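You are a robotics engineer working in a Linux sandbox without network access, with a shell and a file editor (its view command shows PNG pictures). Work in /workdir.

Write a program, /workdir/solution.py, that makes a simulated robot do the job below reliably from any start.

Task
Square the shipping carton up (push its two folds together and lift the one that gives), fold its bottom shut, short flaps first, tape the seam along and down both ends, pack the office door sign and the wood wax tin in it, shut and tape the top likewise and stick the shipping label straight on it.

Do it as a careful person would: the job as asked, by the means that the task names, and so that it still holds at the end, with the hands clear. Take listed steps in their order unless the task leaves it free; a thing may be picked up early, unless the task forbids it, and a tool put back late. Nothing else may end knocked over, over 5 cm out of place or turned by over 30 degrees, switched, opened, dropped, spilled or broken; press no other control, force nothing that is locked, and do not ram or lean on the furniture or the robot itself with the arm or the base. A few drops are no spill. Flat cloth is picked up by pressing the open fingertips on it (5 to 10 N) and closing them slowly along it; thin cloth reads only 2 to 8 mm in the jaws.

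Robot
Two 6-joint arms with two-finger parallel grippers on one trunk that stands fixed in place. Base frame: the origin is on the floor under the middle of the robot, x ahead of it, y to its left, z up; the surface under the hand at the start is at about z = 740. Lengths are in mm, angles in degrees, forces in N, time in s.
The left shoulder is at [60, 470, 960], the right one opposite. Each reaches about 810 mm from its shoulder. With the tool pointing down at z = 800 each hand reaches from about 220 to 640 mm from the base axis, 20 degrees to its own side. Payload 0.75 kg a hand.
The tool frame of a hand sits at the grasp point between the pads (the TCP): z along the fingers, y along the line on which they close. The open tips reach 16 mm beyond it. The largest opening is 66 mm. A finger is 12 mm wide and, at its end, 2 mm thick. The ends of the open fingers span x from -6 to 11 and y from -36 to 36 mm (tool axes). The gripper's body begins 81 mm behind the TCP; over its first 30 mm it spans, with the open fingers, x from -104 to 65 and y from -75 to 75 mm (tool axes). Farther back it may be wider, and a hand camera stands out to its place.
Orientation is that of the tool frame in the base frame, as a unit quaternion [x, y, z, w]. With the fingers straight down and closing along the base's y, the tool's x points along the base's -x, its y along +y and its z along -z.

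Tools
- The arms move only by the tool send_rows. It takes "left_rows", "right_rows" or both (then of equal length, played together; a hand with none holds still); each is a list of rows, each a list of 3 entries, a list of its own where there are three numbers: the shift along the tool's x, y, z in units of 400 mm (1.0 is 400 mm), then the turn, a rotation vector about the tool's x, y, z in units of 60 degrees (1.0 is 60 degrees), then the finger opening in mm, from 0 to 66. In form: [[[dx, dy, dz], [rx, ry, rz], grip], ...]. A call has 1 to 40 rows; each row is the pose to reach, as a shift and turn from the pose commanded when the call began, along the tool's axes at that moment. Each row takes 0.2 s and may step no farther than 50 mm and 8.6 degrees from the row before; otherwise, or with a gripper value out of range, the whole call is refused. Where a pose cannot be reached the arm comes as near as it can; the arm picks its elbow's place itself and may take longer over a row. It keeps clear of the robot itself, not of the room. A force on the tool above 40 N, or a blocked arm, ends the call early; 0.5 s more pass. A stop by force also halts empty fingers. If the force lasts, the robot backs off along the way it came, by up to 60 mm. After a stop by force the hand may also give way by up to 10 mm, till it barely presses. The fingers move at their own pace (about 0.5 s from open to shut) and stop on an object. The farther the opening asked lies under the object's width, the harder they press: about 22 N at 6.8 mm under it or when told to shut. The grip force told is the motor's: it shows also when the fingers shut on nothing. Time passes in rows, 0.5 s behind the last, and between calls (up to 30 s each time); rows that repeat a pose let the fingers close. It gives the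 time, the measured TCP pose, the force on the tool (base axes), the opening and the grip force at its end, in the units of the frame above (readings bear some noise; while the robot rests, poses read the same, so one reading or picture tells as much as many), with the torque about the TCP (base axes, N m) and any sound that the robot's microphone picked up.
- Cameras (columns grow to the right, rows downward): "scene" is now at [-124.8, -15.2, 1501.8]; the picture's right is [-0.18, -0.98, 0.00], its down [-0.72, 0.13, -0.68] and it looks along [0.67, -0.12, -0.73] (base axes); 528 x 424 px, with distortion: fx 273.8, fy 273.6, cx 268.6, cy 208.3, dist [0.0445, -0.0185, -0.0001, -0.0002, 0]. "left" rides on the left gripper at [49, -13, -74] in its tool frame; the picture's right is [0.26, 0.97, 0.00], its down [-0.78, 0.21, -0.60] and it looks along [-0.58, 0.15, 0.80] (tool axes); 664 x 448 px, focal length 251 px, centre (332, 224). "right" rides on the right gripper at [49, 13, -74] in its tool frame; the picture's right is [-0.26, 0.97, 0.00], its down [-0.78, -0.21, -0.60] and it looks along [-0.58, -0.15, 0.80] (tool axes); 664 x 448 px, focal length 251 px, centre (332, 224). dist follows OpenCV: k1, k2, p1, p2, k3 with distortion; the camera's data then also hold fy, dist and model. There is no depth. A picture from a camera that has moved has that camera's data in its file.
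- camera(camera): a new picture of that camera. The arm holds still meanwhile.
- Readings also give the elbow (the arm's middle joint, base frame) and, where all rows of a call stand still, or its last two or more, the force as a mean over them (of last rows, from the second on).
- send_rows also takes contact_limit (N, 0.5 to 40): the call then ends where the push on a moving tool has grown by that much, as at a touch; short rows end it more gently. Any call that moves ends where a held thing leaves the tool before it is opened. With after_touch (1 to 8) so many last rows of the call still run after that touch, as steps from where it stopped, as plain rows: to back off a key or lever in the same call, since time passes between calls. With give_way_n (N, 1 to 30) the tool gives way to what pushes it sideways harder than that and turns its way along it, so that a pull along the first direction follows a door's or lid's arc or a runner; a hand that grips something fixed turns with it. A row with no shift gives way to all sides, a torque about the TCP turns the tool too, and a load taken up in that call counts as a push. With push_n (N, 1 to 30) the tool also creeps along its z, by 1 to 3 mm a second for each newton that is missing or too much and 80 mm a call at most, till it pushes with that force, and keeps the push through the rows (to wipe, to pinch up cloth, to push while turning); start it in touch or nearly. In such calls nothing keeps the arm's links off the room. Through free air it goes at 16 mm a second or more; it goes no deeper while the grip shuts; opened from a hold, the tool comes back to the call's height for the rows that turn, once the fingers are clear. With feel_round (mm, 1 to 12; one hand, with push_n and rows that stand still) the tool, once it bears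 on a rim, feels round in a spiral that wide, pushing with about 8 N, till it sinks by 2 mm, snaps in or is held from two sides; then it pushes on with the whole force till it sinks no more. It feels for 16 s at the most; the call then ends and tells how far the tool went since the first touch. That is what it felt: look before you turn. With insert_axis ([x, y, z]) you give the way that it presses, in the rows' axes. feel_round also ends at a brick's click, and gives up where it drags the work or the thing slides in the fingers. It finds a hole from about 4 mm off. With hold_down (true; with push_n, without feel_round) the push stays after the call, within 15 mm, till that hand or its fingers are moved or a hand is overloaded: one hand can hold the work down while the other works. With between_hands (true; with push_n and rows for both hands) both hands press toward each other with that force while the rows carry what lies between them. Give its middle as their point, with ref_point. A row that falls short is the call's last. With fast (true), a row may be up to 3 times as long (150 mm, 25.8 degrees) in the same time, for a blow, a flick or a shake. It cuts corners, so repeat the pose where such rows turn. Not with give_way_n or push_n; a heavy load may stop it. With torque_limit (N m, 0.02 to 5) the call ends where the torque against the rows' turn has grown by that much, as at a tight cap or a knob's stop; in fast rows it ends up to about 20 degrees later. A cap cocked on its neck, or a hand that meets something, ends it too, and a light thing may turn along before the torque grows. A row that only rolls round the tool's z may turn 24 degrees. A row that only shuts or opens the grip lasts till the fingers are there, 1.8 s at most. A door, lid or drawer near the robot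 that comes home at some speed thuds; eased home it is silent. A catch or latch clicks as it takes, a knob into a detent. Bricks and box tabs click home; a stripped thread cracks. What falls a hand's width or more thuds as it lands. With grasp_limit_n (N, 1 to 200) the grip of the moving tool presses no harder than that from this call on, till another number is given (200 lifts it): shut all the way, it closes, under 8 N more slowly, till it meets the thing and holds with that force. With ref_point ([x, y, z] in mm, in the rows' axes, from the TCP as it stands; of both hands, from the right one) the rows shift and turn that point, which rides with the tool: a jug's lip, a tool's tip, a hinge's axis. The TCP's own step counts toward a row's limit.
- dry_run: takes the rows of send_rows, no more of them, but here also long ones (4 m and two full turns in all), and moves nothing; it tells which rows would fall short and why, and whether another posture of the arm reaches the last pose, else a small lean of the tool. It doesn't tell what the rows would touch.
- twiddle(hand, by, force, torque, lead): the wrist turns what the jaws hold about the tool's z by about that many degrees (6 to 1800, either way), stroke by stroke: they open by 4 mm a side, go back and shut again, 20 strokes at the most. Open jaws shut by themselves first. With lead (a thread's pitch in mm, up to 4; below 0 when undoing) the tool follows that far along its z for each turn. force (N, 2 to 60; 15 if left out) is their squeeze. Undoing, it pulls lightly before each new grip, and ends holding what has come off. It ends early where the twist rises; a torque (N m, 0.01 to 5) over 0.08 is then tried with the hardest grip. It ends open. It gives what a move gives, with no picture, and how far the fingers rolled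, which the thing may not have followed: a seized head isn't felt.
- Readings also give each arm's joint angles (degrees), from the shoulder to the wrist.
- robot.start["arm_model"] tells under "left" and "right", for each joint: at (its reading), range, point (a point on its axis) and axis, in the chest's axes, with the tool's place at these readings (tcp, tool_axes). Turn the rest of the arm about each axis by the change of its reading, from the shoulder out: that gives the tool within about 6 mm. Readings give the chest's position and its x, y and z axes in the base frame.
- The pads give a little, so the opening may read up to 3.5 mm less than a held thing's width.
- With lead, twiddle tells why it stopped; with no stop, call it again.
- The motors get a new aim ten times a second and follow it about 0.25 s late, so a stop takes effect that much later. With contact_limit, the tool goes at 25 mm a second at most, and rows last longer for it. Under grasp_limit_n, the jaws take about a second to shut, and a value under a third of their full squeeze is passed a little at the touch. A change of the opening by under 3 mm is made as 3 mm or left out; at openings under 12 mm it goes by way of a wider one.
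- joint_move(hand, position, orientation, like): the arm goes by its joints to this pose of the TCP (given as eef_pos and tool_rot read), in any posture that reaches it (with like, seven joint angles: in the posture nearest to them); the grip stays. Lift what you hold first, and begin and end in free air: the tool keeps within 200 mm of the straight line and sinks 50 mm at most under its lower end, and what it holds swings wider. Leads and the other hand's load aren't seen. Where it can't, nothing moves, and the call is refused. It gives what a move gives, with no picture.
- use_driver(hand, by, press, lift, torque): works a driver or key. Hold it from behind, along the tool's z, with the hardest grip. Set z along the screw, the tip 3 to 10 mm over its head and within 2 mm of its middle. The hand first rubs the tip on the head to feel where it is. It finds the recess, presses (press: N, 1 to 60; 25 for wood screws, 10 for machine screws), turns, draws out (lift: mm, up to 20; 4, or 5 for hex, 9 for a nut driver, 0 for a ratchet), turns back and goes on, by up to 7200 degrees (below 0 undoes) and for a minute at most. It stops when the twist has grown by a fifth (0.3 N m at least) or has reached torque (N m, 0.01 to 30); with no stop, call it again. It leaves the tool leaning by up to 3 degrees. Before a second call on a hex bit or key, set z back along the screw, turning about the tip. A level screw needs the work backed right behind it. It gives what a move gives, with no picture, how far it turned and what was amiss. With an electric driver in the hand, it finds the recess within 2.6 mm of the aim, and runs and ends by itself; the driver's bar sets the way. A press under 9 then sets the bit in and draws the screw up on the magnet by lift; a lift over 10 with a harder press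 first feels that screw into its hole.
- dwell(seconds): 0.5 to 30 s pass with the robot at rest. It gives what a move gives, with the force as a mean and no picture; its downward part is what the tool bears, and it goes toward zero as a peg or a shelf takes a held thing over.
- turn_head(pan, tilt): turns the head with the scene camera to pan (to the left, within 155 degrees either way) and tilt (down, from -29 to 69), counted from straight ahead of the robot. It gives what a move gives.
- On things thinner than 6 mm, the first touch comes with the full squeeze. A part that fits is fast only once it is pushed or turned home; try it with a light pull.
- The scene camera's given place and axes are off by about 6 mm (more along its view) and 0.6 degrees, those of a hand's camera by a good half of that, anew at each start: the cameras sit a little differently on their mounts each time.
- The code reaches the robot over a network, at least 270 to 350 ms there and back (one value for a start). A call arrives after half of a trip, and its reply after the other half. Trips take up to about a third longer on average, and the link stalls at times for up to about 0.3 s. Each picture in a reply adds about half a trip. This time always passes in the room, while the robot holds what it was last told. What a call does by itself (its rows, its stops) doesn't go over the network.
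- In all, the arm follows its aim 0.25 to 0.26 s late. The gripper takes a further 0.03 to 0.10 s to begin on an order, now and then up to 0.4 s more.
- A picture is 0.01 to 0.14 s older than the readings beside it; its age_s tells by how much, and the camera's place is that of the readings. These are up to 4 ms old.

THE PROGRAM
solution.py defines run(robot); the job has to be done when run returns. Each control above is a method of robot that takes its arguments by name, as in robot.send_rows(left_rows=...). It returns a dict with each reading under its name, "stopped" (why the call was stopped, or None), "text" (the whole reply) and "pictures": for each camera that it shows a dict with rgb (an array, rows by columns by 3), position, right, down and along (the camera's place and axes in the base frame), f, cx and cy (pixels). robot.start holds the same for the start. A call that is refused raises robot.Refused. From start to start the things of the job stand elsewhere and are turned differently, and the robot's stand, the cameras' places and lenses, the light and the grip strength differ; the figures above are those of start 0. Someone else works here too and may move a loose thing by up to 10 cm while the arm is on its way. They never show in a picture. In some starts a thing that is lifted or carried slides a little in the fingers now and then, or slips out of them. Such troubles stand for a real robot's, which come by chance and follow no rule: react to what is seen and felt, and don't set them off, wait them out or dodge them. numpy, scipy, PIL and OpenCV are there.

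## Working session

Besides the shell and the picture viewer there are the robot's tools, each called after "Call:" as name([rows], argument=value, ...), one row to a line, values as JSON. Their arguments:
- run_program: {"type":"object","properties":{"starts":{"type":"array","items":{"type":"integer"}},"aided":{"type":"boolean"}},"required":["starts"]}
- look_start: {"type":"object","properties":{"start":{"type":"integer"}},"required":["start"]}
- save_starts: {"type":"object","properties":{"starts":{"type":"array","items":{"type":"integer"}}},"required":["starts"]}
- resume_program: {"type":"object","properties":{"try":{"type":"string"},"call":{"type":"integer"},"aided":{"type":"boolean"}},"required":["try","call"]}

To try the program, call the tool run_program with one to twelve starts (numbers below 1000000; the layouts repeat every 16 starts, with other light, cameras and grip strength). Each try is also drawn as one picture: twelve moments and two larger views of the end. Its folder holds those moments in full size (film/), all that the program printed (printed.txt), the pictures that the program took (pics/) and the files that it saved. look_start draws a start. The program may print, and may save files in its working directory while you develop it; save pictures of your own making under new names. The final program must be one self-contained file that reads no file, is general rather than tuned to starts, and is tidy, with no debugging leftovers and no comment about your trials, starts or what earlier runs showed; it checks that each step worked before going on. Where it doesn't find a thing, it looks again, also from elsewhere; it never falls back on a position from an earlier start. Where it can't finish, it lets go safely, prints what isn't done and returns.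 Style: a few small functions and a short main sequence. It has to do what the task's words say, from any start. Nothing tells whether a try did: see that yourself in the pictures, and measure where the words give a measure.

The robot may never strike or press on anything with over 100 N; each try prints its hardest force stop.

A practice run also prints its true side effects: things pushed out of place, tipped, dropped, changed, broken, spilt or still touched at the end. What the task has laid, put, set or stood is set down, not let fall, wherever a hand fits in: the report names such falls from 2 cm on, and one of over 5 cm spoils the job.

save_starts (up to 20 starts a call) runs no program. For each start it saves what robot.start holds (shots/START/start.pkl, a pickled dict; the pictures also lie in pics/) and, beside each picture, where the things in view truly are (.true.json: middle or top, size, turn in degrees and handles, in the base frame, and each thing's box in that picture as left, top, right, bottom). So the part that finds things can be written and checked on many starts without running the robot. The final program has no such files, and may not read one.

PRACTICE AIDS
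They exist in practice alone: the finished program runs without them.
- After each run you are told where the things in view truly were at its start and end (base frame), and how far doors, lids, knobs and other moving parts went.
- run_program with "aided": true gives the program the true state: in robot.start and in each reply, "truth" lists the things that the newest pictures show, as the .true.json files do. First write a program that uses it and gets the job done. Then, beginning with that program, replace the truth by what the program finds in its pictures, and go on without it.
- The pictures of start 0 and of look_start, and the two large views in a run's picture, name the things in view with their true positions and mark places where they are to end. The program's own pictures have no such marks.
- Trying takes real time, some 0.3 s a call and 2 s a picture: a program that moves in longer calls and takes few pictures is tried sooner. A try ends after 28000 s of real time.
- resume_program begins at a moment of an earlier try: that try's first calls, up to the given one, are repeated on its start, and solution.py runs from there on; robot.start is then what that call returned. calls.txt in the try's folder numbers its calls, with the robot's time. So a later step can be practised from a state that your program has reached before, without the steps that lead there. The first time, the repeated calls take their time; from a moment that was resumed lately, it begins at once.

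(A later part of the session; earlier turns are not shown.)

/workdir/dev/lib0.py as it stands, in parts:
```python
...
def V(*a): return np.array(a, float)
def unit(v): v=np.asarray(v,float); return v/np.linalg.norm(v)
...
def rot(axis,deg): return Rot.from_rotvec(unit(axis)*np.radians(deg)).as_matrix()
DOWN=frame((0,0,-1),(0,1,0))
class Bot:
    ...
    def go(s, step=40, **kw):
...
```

Call:
run_program(starts=[12], aided=true)

```text
start 12: the program ran to its end; ended at 31 s after 22 calls; force stops 0; side effects: none; picture: runs/002_start12/film.png
truly, at the start (base frame, mm): shipping carton middle [420.0, -105.0, 742.0], turned -90.0 degrees; office door sign middle [384.0, 41.0, 752.0], turned 176.0 degrees; shipping carton inside top [375.0, -105.0, 818.0], turned -90.0 degrees; wood wax tin middle [342.0, 157.0, 753.0], turned -52.0 degrees; shipping label middle [520.0, 160.0, 815.0], turned -90.0 degrees; shipping carton back wall middle [420.0, -255.0, 751.0], turned to 178.0 degrees (shut 90.0, open 0.0); shipping carton back bottom flap middle [331.0, -255.0, 751.0], turned to 0.0 degrees (shut 90.0, open 0.0); shipping carton back top flap middle [509.0, -255.0, 751.0], turned to 0.0 degrees (shut 90.0, open 0.0); shipping carton front bottom flap middle [331.0, -105.0, 742.0], turned to 0.0 degrees (shut 90.0, open 0.0); shipping carton left wall middle [420.0, -70.0, 748.0], turned to 2.0 degrees (shut 90.0, open 0.0); shipping carton front top flap middle [509.0, -105.0, 742.0], turned to 0.0 degrees (shut 90.0, open 0.0); shipping carton left bottom flap middle [335.0, -70.0, 748.0], turned to 0.0 degrees (shut 90.0, open 0.0); shipping carton left top flap middle [505.0, -70.0, 748.0], turned to 0.0 degrees (shut 90.0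, open 0.0); label feeder middle [546.0, 160.0, 777.0], turned -90.0 degrees; red tape gun middle [439.0, -516.0, 769.0], turned 10.0 degrees; leaflet middle [779.0, -180.0, 873.0], turned -90.0 degrees
truly, at the end (base frame, mm): office door sign middle [384.0, 41.0, 752.0], turned 176.0 degrees; shipping carton inside top [375.0, -105.0, 818.0], turned -90.0 degrees; wood wax tin middle [342.0, 157.0, 753.0], turned -52.0 degrees; shipping label middle [520.0, 160.0, 815.0], turned -90.0 degrees; shipping carton left bottom flap middle [335.0, -70.0, 748.0], turned to 0.0 degrees (shut 90.0, open 0.0); shipping carton front bottom flap middle [331.0, -105.0, 742.0], turned to 0.0 degrees (shut 90.0, open 0.0); shipping carton left wall middle [420.0, -70.0, 748.0], turned to 2.0 degrees (shut 90.0, open 0.0); shipping carton left top flap middle [505.0, -70.0, 748.0], turned to 0.0 degrees (shut 90.0, open 0.0); shipping carton back bottom flap middle [331.0, -255.0, 751.0], turned to 0.0 degrees (shut 90.0, open 0.0); red tape gun middle [439.0, -516.0, 769.0], turned 10.0 degrees; shipping carton front top flap middle [509.0, -105.0, 742.0], turned to 0.0 degrees (shut 90.0, open 0.0); shipping carton right wall middle [420.0, -290.0, 744.0], turned to 2.0 degrees (shut 90.0, open 0.0); shipping carton back wall middle [420.0, -255.0, 751.0], turned to 178.0 degrees (shut 90.0, open 0.0); shipping carton back top flap middle [509.0, -255.0, 751.0], turned to 0.0 degrees (shut 90.0, open 0.0); label feeder middle [546.0, 160.0, 777.0], turned -90.0 degrees; leaflet middle [779.0, -180.0, 873.0], turned -90.0 degrees
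truly, parts that move: shipping carton back wall turns from 90 (shut) to 0 (open) degrees: 178 at the start, 178 to 178 on the way, 178 at the end; shipping carton back bottom flap turns from 90 (shut) to 0 (open) degrees: 0 at the start, 0 to 0 on the way, 0 at the end; shipping carton back top flap turns from 90 (shut) to 0 (open) degrees: 0 at the start, 0 to 0 on the way, 0 at the end; shipping carton front bottom flap turns from 90 (shut) to 0 (open) degrees: 0 at the start, 0 to 0 on the way, 0 at the end; shipping carton left wall turns from 90 (shut) to 0 (open) degrees: 2 at the start, 2 to 2 on the way, 2 at the end; shipping carton front top flap turns from 90 (shut) to 0 (open) degrees: 0 at the start, 0 to 0 on the way, 0 at the end; shipping carton left bottom flap turns from 90 (shut) to 0 (open) degrees: 0 at the start, 0 to 0 on the way, 0 at the end; shipping carton left top flap turns from 90 (shut) to 0 (open) degrees: 0 at the start, 0 to 0 on the way, 0 at the end
 1000.7]
right_tool_rot: [0.002, 1.0, 0.002, 0.004]
right_force: [1.5, 0.6, 0.9]
right_ft_torque: [0.02, -0.03, -0.03]
right_width: 65.9
right_grasp_force: 0.0
right_joint angles: [20.5, -28.2, 0.0, 128.2, 0.1, 79.6, 20.6]
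right_elbow: [-24.0, -501.1, 1252.9]
left joints allow a turn about the tool's z of: [210.0, -130.0]
right joints allow a turn about the tool's z of: [150.0, -190.0]
chest position: [-0.0, -0.1, 959.9]
chest axes: [[1.0, 0.0, 0.0], [0.0, 1.0, 0.0], [0.0, 0.0, 1.0]]
head pan, tilt: [5.7, 49.5]
dict_keys(['stopped', 'text', 'clock', 'left_eef_pos', 'left_tool_rot', 'left_force', 'left_ft_torque', 'left_width', 'left_grasp_force', 'left_joint angles', 'left_elbow', 'right_eef_pos', 'right_tool_rot', 'right_force', 'right_ft_torque', 'right_width', 'right_grasp_force', 'right_joint angles', 'right_elbow', "left joints allow a turn about the tool's z of", "right joints allow a turn about the tool's z of", 'chest position', 'chest axes', 'head pan, tilt', 'truth', 'pictures']) dict_keys([])
taken
right cmd [ 620. -100.  900.] err [ 1.2 -2.1 -0.4] [-0.3  0.3 -0.4] F [-3.4, -2.3, 0.4] None [42.1, 48.4, 0.0, 58.1, -48.3, 43.9, 69.5]
right cmd [ 620. -260.  900.] err [  2.3  -0.6 -11.6] [-0.4  0.8 -0.5] F [3.3, 2.1, -1.8] None [27.2, 32.3, 0.0, 90.7, -62.4, 23.6, 78.9]
right cmd [ 420. -500.  950.] err [-1.3 -0.4 -9.7] [ 0.8  0.7 -0.1] F [1.6, -1.2, -1.5] None [-5.3, 5.0, 0.0, 107.3, 0.8, 68.6, -5.5]
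right cmd [ 440. -500.  860.] err [ 1.1 -1.   3.2] [ 0.7 -0.7 -0.1] F [0.2, -0.1, 1.7] None [-5.1, 14.8, 0.0, 110.1, 1.0, 54.5, -5.6]
right cmd [ 490. -480.  840.] err [-1.2  1.2 -0.1] [ 1.  -0.1 -0.4] F [-2.8, -0.1, 0.6] None [-1.4, 37.3, 0.0, 79.4, 0.5, 83.2, -1.5]
right cmd [ 440. -400.  830.] err [-0.2  0.   0.6] [ 0.4  0.1 -0.1] F [-2.5, -1.3, 1.1] None [28.9, 33.5, 0.0, 99.5, -39.1, 76.3, 108.7]
right cmd [ 440. -400.  950.] err [-1.9  2.8 -6.4] [ 0.   0.8 -0.1] F [-0.6, -0.7, -1.4] None [10.8, 9.1, 0.0, 101.0, 0.2, 70.7, 10.8]
left cmd [480. 160. 900.] err [-4.1  2.9  1.7] [-0.2  0.2  0. ] F [-3.9, 2.5, -0.6] None [36.3, 36.1, 0.0, 66.7, 0.3, 77.4, 36.2]
left cmd [430. 160. 830.] err [-1.4  0.8 -4.1] [0.7 1.  0.1] F [2.2, -3.7, -1.8] None [47.3, 27.6, 0.0, 101.7, -29.7, 38.2, 68.9]
left cmd [430. 160. 900.] err [-2.4  0.7 -0.2] [ 0.  -0.2  0.1] F [-3.1, 2.6, -0.2] None [40.1, 28.6, 0.0, 79.9, -0.1, 71.4, 40.2]
left cmd [300. -50. 800.] err [ 2.  -0.4  3.4] [ 0.5 -0.1 -0.2] F [-3.9, 5.9, 0.6] None [65.1, 56.8, 0.0, 46.9, -0.2, 76.6, 65.0]
taken
```

```bash
cd /workdir/runs/002_start12; ls . pics film; cat calls.txt; head -30 printed.txt; cat > /workdir/dev/mont.py <<'E'
import sys
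from PIL import Image, ImageDraw
def mont(files,out='/tmp/m.png',cols=2,scale=1.0):
    ims=[Image.open(f).convert('RGB') for f in files]
    w=int(max(i.width for i in ims)*scale);h=int(max(i.height for i in ims)*scale)
    W=Image.new('RGB',(w*cols,h*((len(ims)+cols-1)//cols)))
    for k,(im,f) in enumerate(zip(ims,files)):
        im=im.resize((int(im.width*scale),int(im.height*scale)),Image.LANCZOS)
        ImageDraw.Draw(im).text((3,3),f.split('/')[-1],fill=(255,255,0))
        W.paste(im,((k%cols)*w,(k//cols)*h))
    W.save(out)
if __name__=='__main__':
    mont(sys.argv[4:],sys.argv[1],int(sys.argv[2]),float(sys.argv[3]))
E
python3 /workdir/dev/mont.py /tmp/m.png 3 1 pics/*.png
```

```text
.:
calls.txt
film
film.png
pics
printed.txt
solution.py

film:
00_0s.png
01_2s.png
02_2s.png
03_8s.png
04_13s.png
05_13s.png
06_18s.png
07_18s.png
08_24s.png
09_30s.png
10_30s.png
11_31s.png

pics:
000_left.json
000_left.png
000_right.json
000_right.png
000_scene.json
000_scene.png
002_scene.json
002_scene.png
004_right.json
004_right.png
007_right.json
007_right.png
009_right.json
009_right.png
011_right.json
011_right.png
014_right.json
014_right.png
017_right.json
017_right.png
021_left.json
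021_left.png
023_left.json
023_left.png
027_left.json
027_left.png
1 1.9 s send_rows
2 2.2 s camera
3 5.9 s send_rows
4 6.2 s camera
5 8.0 s send_rows
6 8.3 s camera
7 10.9 s send_rows
8 11.2 s camera
9 12.8 s send_rows
10 13.1 s camera
11 14.7 s send_rows
12 15.0 s camera
13 18.3 s send_rows
14 18.6 s camera
15 21.6 s send_rows
16 24.0 s send_rows
17 24.3 s camera
18 26.1 s send_rows
19 26.4 s camera
20 28.2 s send_rows
21 30.4 s send_rows
22 30.8 s camera
['Refused', 'start']
left cmd [ 250.  330. 1000.] err [-0.4 -2.4  0.4] [-0.3  0.1  0. ] F [2.6, -2.0, 2.0] None [36.7, -22.0, 0.0, 123.6, 0.3, 78.3, 36.6]
right cmd [ 250. -400. 1000.] err [4.4 2.9 0.7] [ 0.2 -0.5 -0.2] F [1.5, 0.6, 0.9] None [20.5, -28.2, 0.0, 128.2, 0.1, 79.6, 20.6]
clock: 1.9
left_eef_pos: [249.6, 327.6, 1000.4]
left_tool_rot: [0.0, 1.0, -0.003, -0.001]
left_force: [2.6, -2.0, 2.0]
left_ft_torque: [-0.04, -0.04, 0.03]
left_width: 65.9
left_grasp_force: 0.0
left_joint angles: [36.7, -22.0, 0.0, 123.6, 0.3, 78.3, 36.6]
left_elbow: [14.2, 503.9, 1260.1]
right_eef_pos: [254.4, -397.1, 1000.7]
right_tool_rot: [0.002, 1.0, 0.002, 0.004]
right_force: [1.5, 0.6, 0.9]
right_ft_torque: [0.02, -0.03, -0.03]
right_width: 65.9
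right_grasp_force: 0.0
right_joint angles: [20.5, -28.2, 0.0, 128.2, 0.1, 79.6, 20.6]
right_elbow: [-24.0, -501.1, 1252.9]
left joints allow a turn about the tool's z of: [210.0, -130.0]
right joints allow a turn about the tool's z of: [150.0, -190.0]
chest position: [-0.0, -0.1, 959.9]
chest axes: [[1.0, 0.0, 0.0], [0.0, 1.0, 0.0], [0.0, 0.0, 1.0]]
head pan, tilt: [5.7, 49.5]
dict_keys(['stopped', 'text', 'clock', 'left_eef_pos', 'left_tool_rot', 'left_force', 'left_ft_torque', 'left_width', 'left_grasp_force', 'left_joint angles', 'left_elbow', 'right_eef_pos', 'right_tool_rot', 'right_force', 'right_ft_torque', 'right_width', 'right_grasp_force', 'right_joint angles', 'right_elbow', "left joints allow a turn about the tool's z of", "right joints allow a turn about the tool's z of", 'chest position', 'chest axes', 'head pan, tilt', 'truth', 'pictures']) dict_keys([])
taken
right cmd [ 620. -100.  900.] err [ 1.2 -2.1 -0.4] [-0.3  0.3 -0.4] F [-3.4, -2.3, 0.4] None [42.1, 48.4, 0.0, 58.1, -48.3, 43.9, 69.5]
right cmd [ 620. -260.  900.] err [  2.3  -0.6 -11.6] [-0.4  0.8 -0.5] F [3.3, 2.1, -1.8] None [27.2, 32.3, 0.0, 90.7, -62.4, 23.6, 78.9]
right cmd [ 420. -500.  950.] err [-1.3 -0.4 -9.7] [ 0.8  0.7 -0.1] F [1.6, -1.2, -1.5] None [-5.3, 5.0, 0.0, 107.3, 0.8, 68.6, -5.5]
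```

View /tmp/m.png

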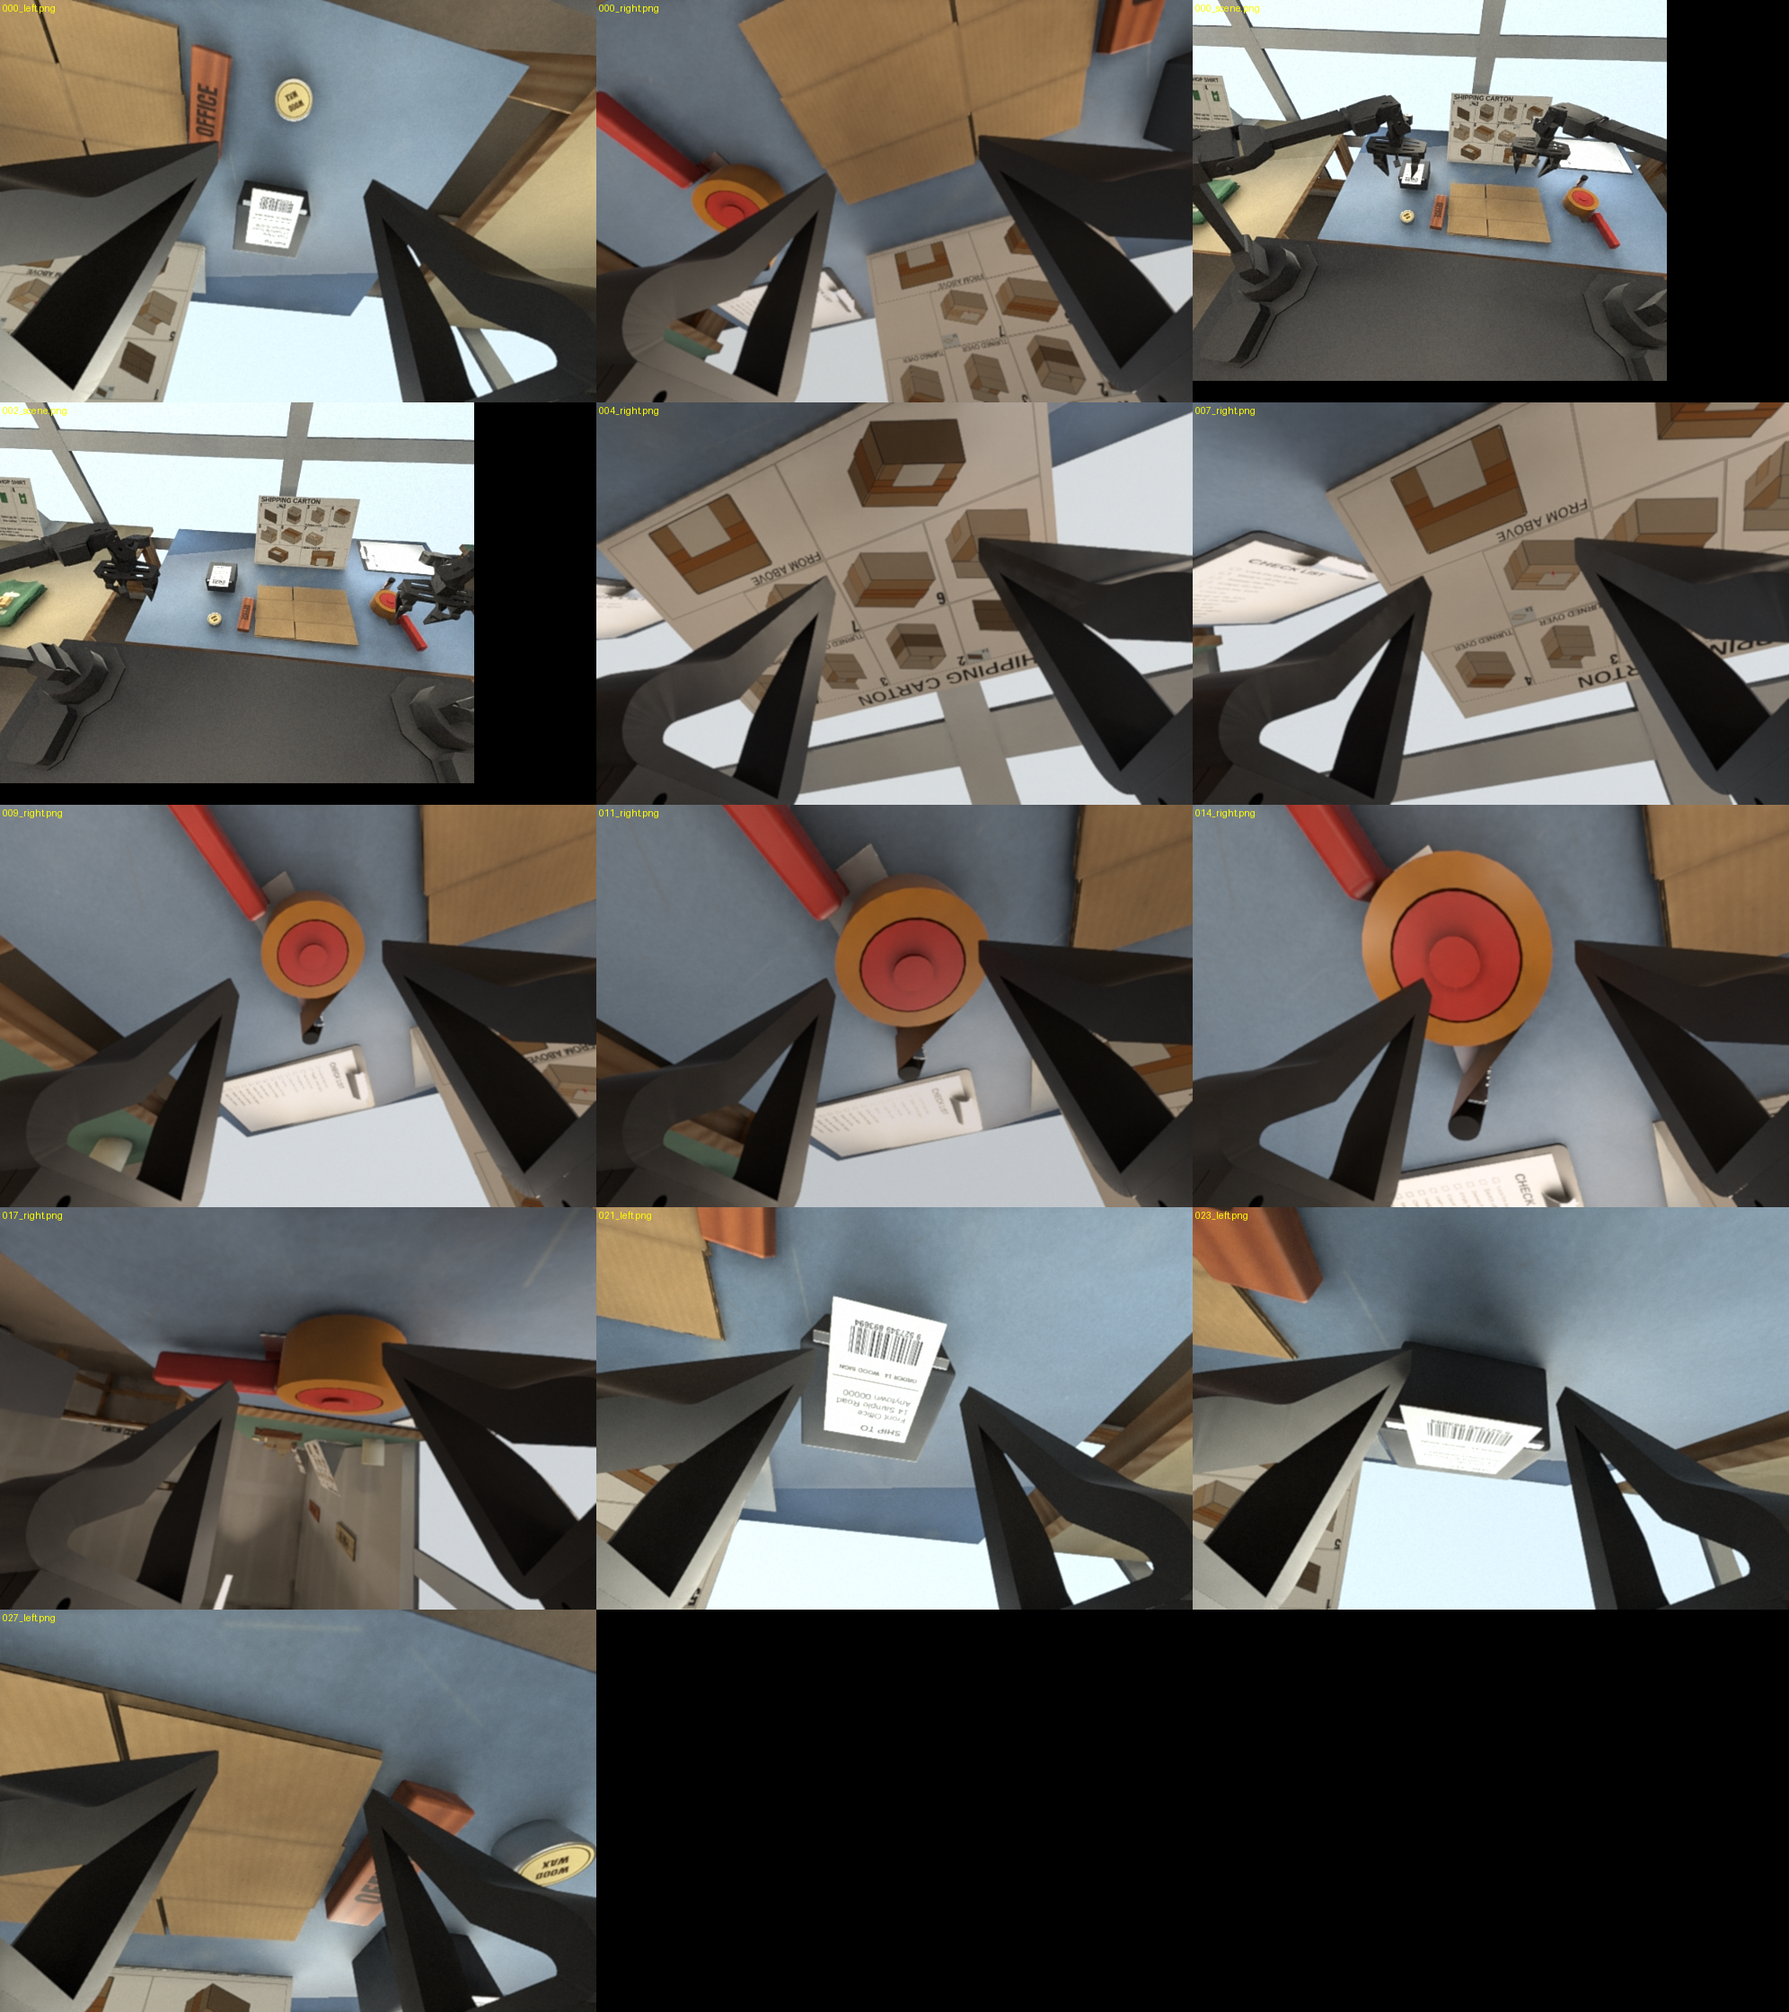

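View /workdir/runs/002_start12/film.png

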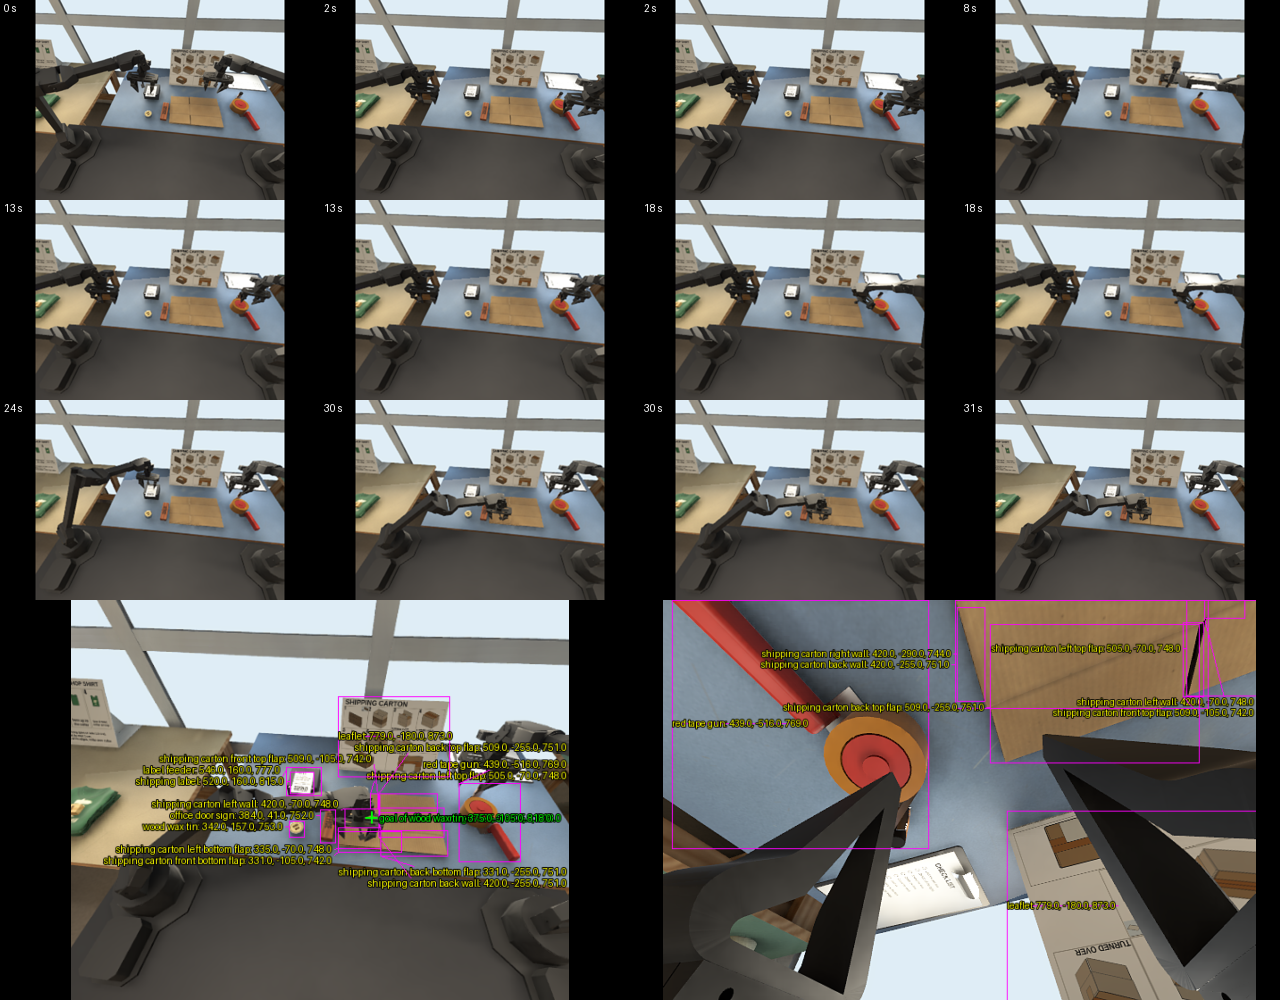

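```bash
cd /workdir && cat >> dev/lib0.py <<'E'
CAMP={'left':V(49,-13,-74),'right':V(49,13,-74)}
CAMR={'left':np.column_stack([V(.26,.97,0),V(-.78,.21,-.6),V(-.58,.15,.8)]),'right':np.column_stack([V(-.26,.97,0),V(-.78,-.21,-.6),V(-.58,-.15,.8)])}
def view(h,at,R,dist,px=(332,120)):
    d=unit(CAMR[h]@V((px[0]-332)/251,(px[1]-224)/251,1))
    return at-R@d*dist-R@CAMP[h],R,66
E
cat > dev/e1.py <<'E'
def run(robot):
    b=Bot(robot)
    r=b.go(left=(V(250,330,1000),DOWN,66), right=(V(400,-300,1000),DOWN,66))
    R=rot((0,0,1),12)@rot((0,1,0),-45)@DOWN
    for y,z in ((-80,940),(-280,940),(-280,850),(-80,850)):
        b.go(right=view('right',V(730+(z-850)*.3,y,z),R,190)); robot.camera(camera='right')
    b.go(right=(V(480,-400,950),DOWN,66))
    nose=V(578,-490,775)
    for R,d in ((rot((0,1,0),25)@DOWN,150),(rot((0,0,1),-70)@DOWN,140),(rot((0,0,1),70)@DOWN,140)):
        p,R,g=view('right',nose,R,d,(332,200))
        b.go(right=(p+V(0,0,60),R,g));b.go(right=(p,R,g)); robot.camera(camera='right');b.go(right=(p+V(0,0,60),R,g))
E
cat dev/lib0.py dev/e1.py > solution.py
```

```text
(no output)
```

Call:
run_program(starts=[12])

```text
start 12: the program ran to its end; ended at 32 s after 22 calls; force stops 0; side effects: none; picture: runs/003_start12/film.png
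truly, at the start (base frame, mm): shipping carton middle [420.0, -105.0, 742.0], turned -90.0 degrees; office door sign middle [384.0, 41.0, 752.0], turned 176.0 degrees; shipping carton inside top [375.0, -105.0, 818.0], turned -90.0 degrees; wood wax tin middle [342.0, 157.0, 753.0], turned -52.0 degrees; shipping label middle [520.0, 160.0, 815.0], turned -90.0 degrees; shipping carton back wall middle [420.0, -255.0, 751.0], turned to 178.0 degrees (shut 90.0, open 0.0); shipping carton back bottom flap middle [331.0, -255.0, 751.0], turned to 0.0 degrees (shut 90.0, open 0.0); shipping carton back top flap middle [509.0, -255.0, 751.0], turned to 0.0 degrees (shut 90.0, open 0.0); shipping carton front bottom flap middle [331.0, -105.0, 742.0], turned to 0.0 degrees (shut 90.0, open 0.0); shipping carton left wall middle [420.0, -70.0, 748.0], turned to 2.0 degrees (shut 90.0, open 0.0); shipping carton front top flap middle [509.0, -105.0, 742.0], turned to 0.0 degrees (shut 90.0, open 0.0); shipping carton left bottom flap middle [335.0, -70.0, 748.0], turned to 0.0 degrees (shut 90.0, open 0.0); shipping carton left top flap middle [505.0, -70.0, 748.0], turned to 0.0 degrees (shut 90.0, open 0.0); label feeder middle [546.0, 160.0, 777.0], turned -90.0 degrees; red tape gun middle [439.0, -516.0, 769.0], turned 10.0 degrees; leaflet middle [779.0, -180.0, 873.0], turned -90.0 degrees
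truly, at the end (base frame, mm): shipping carton middle [420.0, -105.0, 742.0], turned -90.0 degrees; office door sign middle [384.0, 41.0, 752.0], turned 176.0 degrees; shipping carton inside top [375.0, -105.0, 818.0], turned -90.0 degrees; wood wax tin middle [342.0, 157.0, 753.0], turned -52.0 degrees; shipping label middle [520.0, 160.0, 815.0], turned -90.0 degrees; red tape gun middle [439.0, -516.0, 769.0], turned 10.0 degrees; shipping carton right top flap middle [505.0, -290.0, 744.0], turned to -0.0 degrees (shut 90.0, open 0.0); shipping carton right wall middle [420.0, -290.0, 744.0], turned to 2.0 degrees (shut 90.0, open 0.0); shipping carton back top flap middle [509.0, -255.0, 751.0], turned to 0.0 degrees (shut 90.0, open 0.0); shipping carton back wall middle [420.0, -255.0, 751.0], turned to 178.0 degrees (shut 90.0, open 0.0); shipping carton right bottom flap middle [335.0, -290.0, 744.0], turned to -0.0 degrees (shut 90.0, open 0.0); clipboard middle [795.0, -640.0, 749.0], turned -2.0 degrees; shipping carton back bottom flap middle [331.0, -255.0, 751.0], turned to 0.0 degrees (shut 90.0, open 0.0); label feeder middle [546.0, 160.0, 777.0], turned -90.0 degrees; leaflet middle [779.0, -180.0, 873.0], turned -90.0 degrees; shipping carton front top flap middle [509.0, -105.0, 742.0], turned to 0.0 degrees (shut 90.0, open 0.0)
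truly, parts that move: shipping carton back wall turns from 90 (shut) to 0 (open) degrees: 178 at the start, 178 to 178 on the way, 178 at the end; shipping carton back bottom flap turns from 90 (shut) to 0 (open) degrees: 0 at the start, 0 to 0 on the way, 0 at the end; shipping carton back top flap turns from 90 (shut) to 0 (open) degrees: 0 at the start, 0 to 0 on the way, 0 at the end; shipping carton front bottom flap turns from 90 (shut) to 0 (open) degrees: 0 at the start, 0 to 0 on the way, 0 at the end; shipping carton left wall turns from 90 (shut) to 0 (open) degrees: 2 at the start, 2 to 2 on the way, 2 at the end; shipping carton front top flap turns from 90 (shut) to 0 (open) degrees: 0 at the start, 0 to 0 on the way, 0 at the end; shipping carton left bottom flap turns from 90 (shut) to 0 (open) degrees: 0 at the start, 0 to 0 on the way, 0 at the end; shipping carton left top flap turns from 90 (shut) to 0 (open) degrees: 0 at the start, 0 to 0 on the way, 0 at the end
left cmd [ 250.  330. 1000.] err [ 0.2 -1.4 -0.7] [-0.2  0.1  0.1] F [2.5, -2.0, 2.2] None [36.4, -21.9, 0.0, 123.8, 0.2, 78.2, 36.4]
right cmd [ 400. -300. 1000.] err [ 1.8  3.5 -4.4] [-0.2  0.6  0.1] F [3.4, 1.5, 0.6] None [26.8, 6.1, 0.0, 94.8, 0.1, 79.7, 26.6]
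right cmd [ 683.8  -97.5 1020.7] err [-32.3 -24.2 -17.5] [-1.4  6.2 -1.7] F [3.5, 3.0, 0.7] None [34.9, 56.4, 0.0, 17.5, -16.1, 70.8, 24.9]
right cmd [ 683.8 -297.5 1020.7] err [-36.2 -22.2 -15.6] [-0.7  6.6 -1.7] F [4.3, 2.3, 0.4] None [15.2, 26.1, 0.0, 71.9, -3.8, 43.8, 6.9]
right cmd [ 656.8 -297.5  930.7] err [-40.4 -23.2  -6.6] [-0.6  5.9 -1.5] F [4.2, 0.9, -0.1] None [16.1, 24.7, 0.0, 90.7, -7.3, 25.8, 11.2]
right cmd [656.8 -97.5 930.7] err [-43.7 -25.4   1. ] [-0.8  5.1 -1.1] F [-3.9, -3.1, 1.1] None [37.0, 41.1, 0.0, 60.8, -23.8, 43.8, 38.3]
right cmd [ 480. -400.  950.] err [-41.4 -15.2  13.6] [ 0.   5.2 -1.4] F [4.6, 0.9, -0.3] None [7.8, 10.3, 0.0, 95.6, 0.8, 79.4, 9.0]
right cmd [ 576.8 -483.6  895.3] err [-49.8 -17.3  10.5] [ 0.3  4.9 -1.5] F [-5.9, -0.3, -0.1] None [-3.4, 50.3, 0.0, 44.8, -0.9, 114.8, -2.2]
right cmd [ 576.8 -483.6  835.3] err [-53.7 -17.4  17.5] [ 0.3  4.4 -1.4] F [0.3, 0.6, 1.6] None [-3.5, 51.4, 0.0, 52.9, -0.9, 105.2, -2.2]
right cmd [ 576.8 -483.6  895.3] err [-51.9 -17.3   0.4] [ 0.4  6.5 -1.5] F [0.3, 0.3, -1.3] None [-3.5, 51.6, 0.0, 44.8, -0.9, 115.1, -2.2]
right cmd [ 575.5 -468.   880.6] err [-51.1 -19.4   3.4] [ 0.4  5.9 -0.8] F [4.8, -0.3, -0.4] None [-2.2, 30.7, 0.0, 79.7, 0.2, 75.5, 68.6]
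right cmd [ 575.5 -468.   820.6] err [-54.7 -20.1  14.2] [ 0.1  4.5 -1.1] F [-0.5, -0.5, 2.0] None [-2.2, 33.2, 0.0, 85.7, 0.1, 65.7, 68.7]
right cmd [ 575.5 -468.   880.6] err [-55.1 -19.5  -1.8] [ 0.2  6.3 -1. ] F [0.8, -0.2, -1.9] None [-2.2, 30.6, 0.0, 80.9, 0.1, 74.8, 68.7]
right cmd [ 565.8 -508.4  880.6] err [-50.6 -14.6   3.8] [ 0.2  5.9 -1.2] F [3.0, -0.7, -1.0] None [-6.5, 29.5, 0.0, 81.8, -0.4, 74.7, -75.1]
right cmd [ 565.8 -508.4  820.6] err [-54.6 -14.9  16.2] [ 0.2  4.6 -1.1] F [0.1, 1.0, 1.1] None [-6.6, 31.9, 0.0, 87.5, -0.3, 65.3, -75.4]
right cmd [ 565.8 -508.4  880.6] err [-57.  -16.2   0.8] [ 0.4  6.4 -1.1] F [-0.7, 0.0, -1.5] None [-6.8, 28.9, 0.0, 83.4, -0.3, 74.2, -75.6]
```

```bash
cd /workdir/runs/003_start12; ls pics; python3 - <<'E'
from PIL import Image
import glob
fs=sorted(glob.glob('pics/*_right.png'))[1:]
W=Image.new('RGB',(664*3,448*3))
for k,f in enumerate(fs): W.paste(Image.open(f).rotate(180),((k%3)*664,(k//3)*448))
W.save('/tmp/m.png')
E
```

```text
000_left.json
000_left.png
000_right.json
000_right.png
000_scene.json
000_scene.png
003_right.json
003_right.png
006_right.json
006_right.png
008_right.json
008_right.png
010_right.json
010_right.png
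015_right.json
015_right.png
020_right.json
020_right.png
025_right.json
025_right.png
```

View /tmp/m.png

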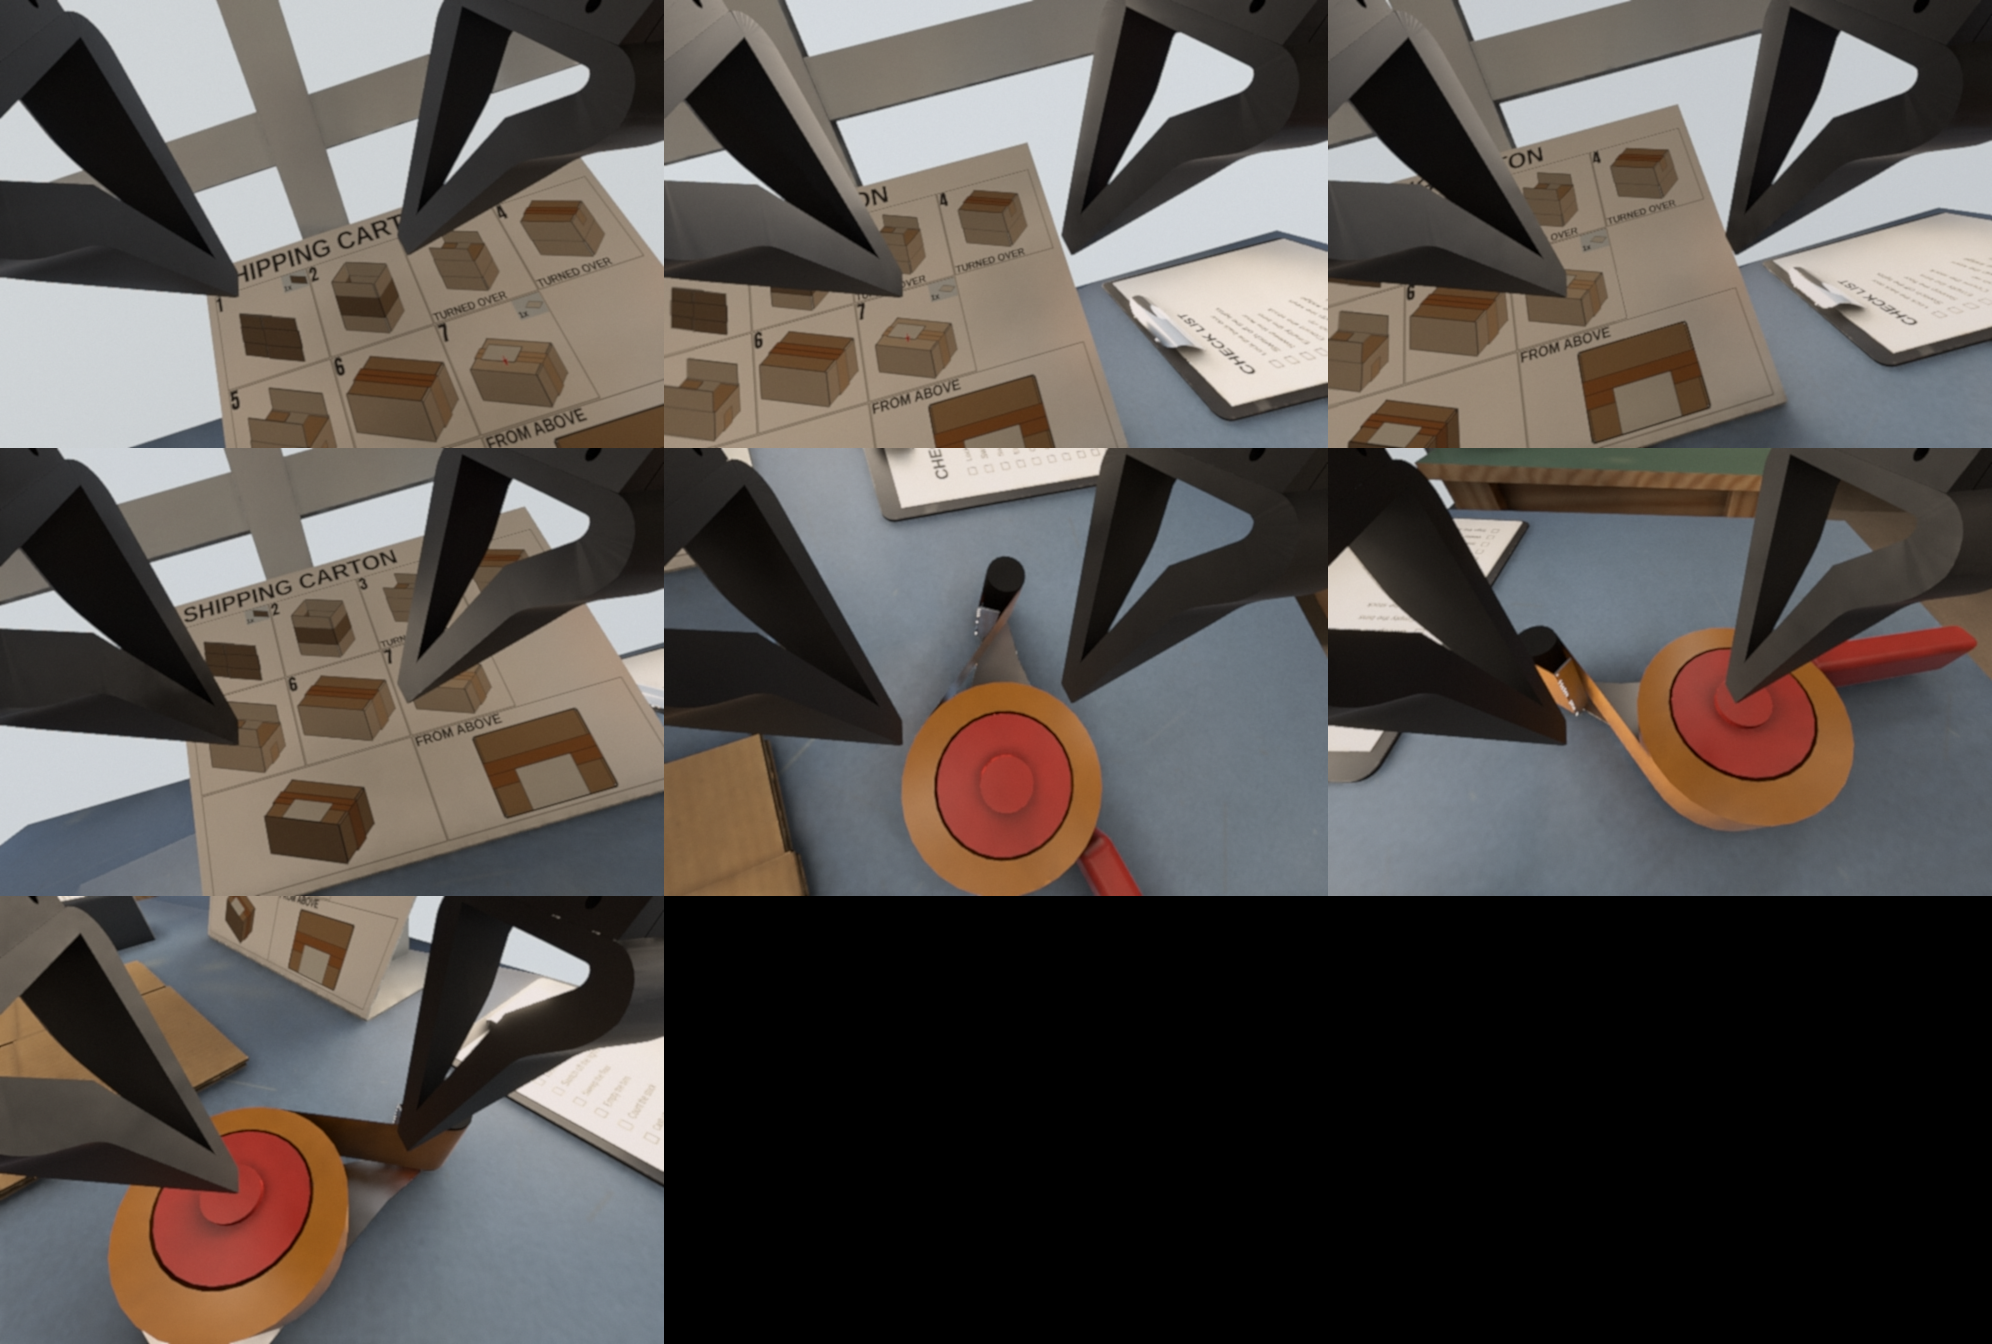

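```bash
cd /workdir && cat > dev/e1.py <<'E'
def short(r): return ' | '.join(l for l in r['text'].split('\n') if not l.startswith(('left','chest','head','right joints')))
def run(robot):
    b=Bot(robot)
    r=b.go(left=(V(250,330,1000),DOWN,66), right=(V(400,-300,1000),DOWN,66))
    for rows in ([[[0,0,0],[0,0,0],66]], [[[-.1,0,0],[0,0,0],66],[[-1,0,0],[0,0,0],66]],[[[0,0,1.2],[0,0,0],66]],[[[0,1.5,0],[0,0,0],66]],[[[0,0,0],[0,0,4],66]]):
        r=robot.dry_run(right_rows=rows); print({k:v for k,v in r.items() if k!='truth'})
    r=b.go(right=(V(700,-300,1050),DOWN,0)); print(short(r))
    r=robot.joint_move(hand='right',position=[300,-440,800],orientation=[0,1,0,0]); print(short(r))
    b.cmd['right']=(V(300,-440,800),DOWN); b.last=r
    r=b.go(right=(V(300,-440,740),DOWN,0),contact_limit=6); print(short(r))
    r=b.go(right=(V(300,-440,740),DOWN,0)); print(short(r))
    r=b.go(right=(V(300,-440,780),DOWN,0)); print(short(r))
    r=robot.joint_move(hand='right',position=[300,-440,800],orientation=[0,1,0,0]); print(short(r))
    b.cmd['right']=(V(300,-440,800),DOWN); b.last=r
    for z in (770,760,755,750,745,740,730,720,740,760,780):
        r=b.go(right=(V(300,-440,z),DOWN,0))
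    r=robot.dwell(seconds=1); print(short(r))
E
cat dev/lib0.py dev/e1.py > solution.py
```

```text
(no output)
```

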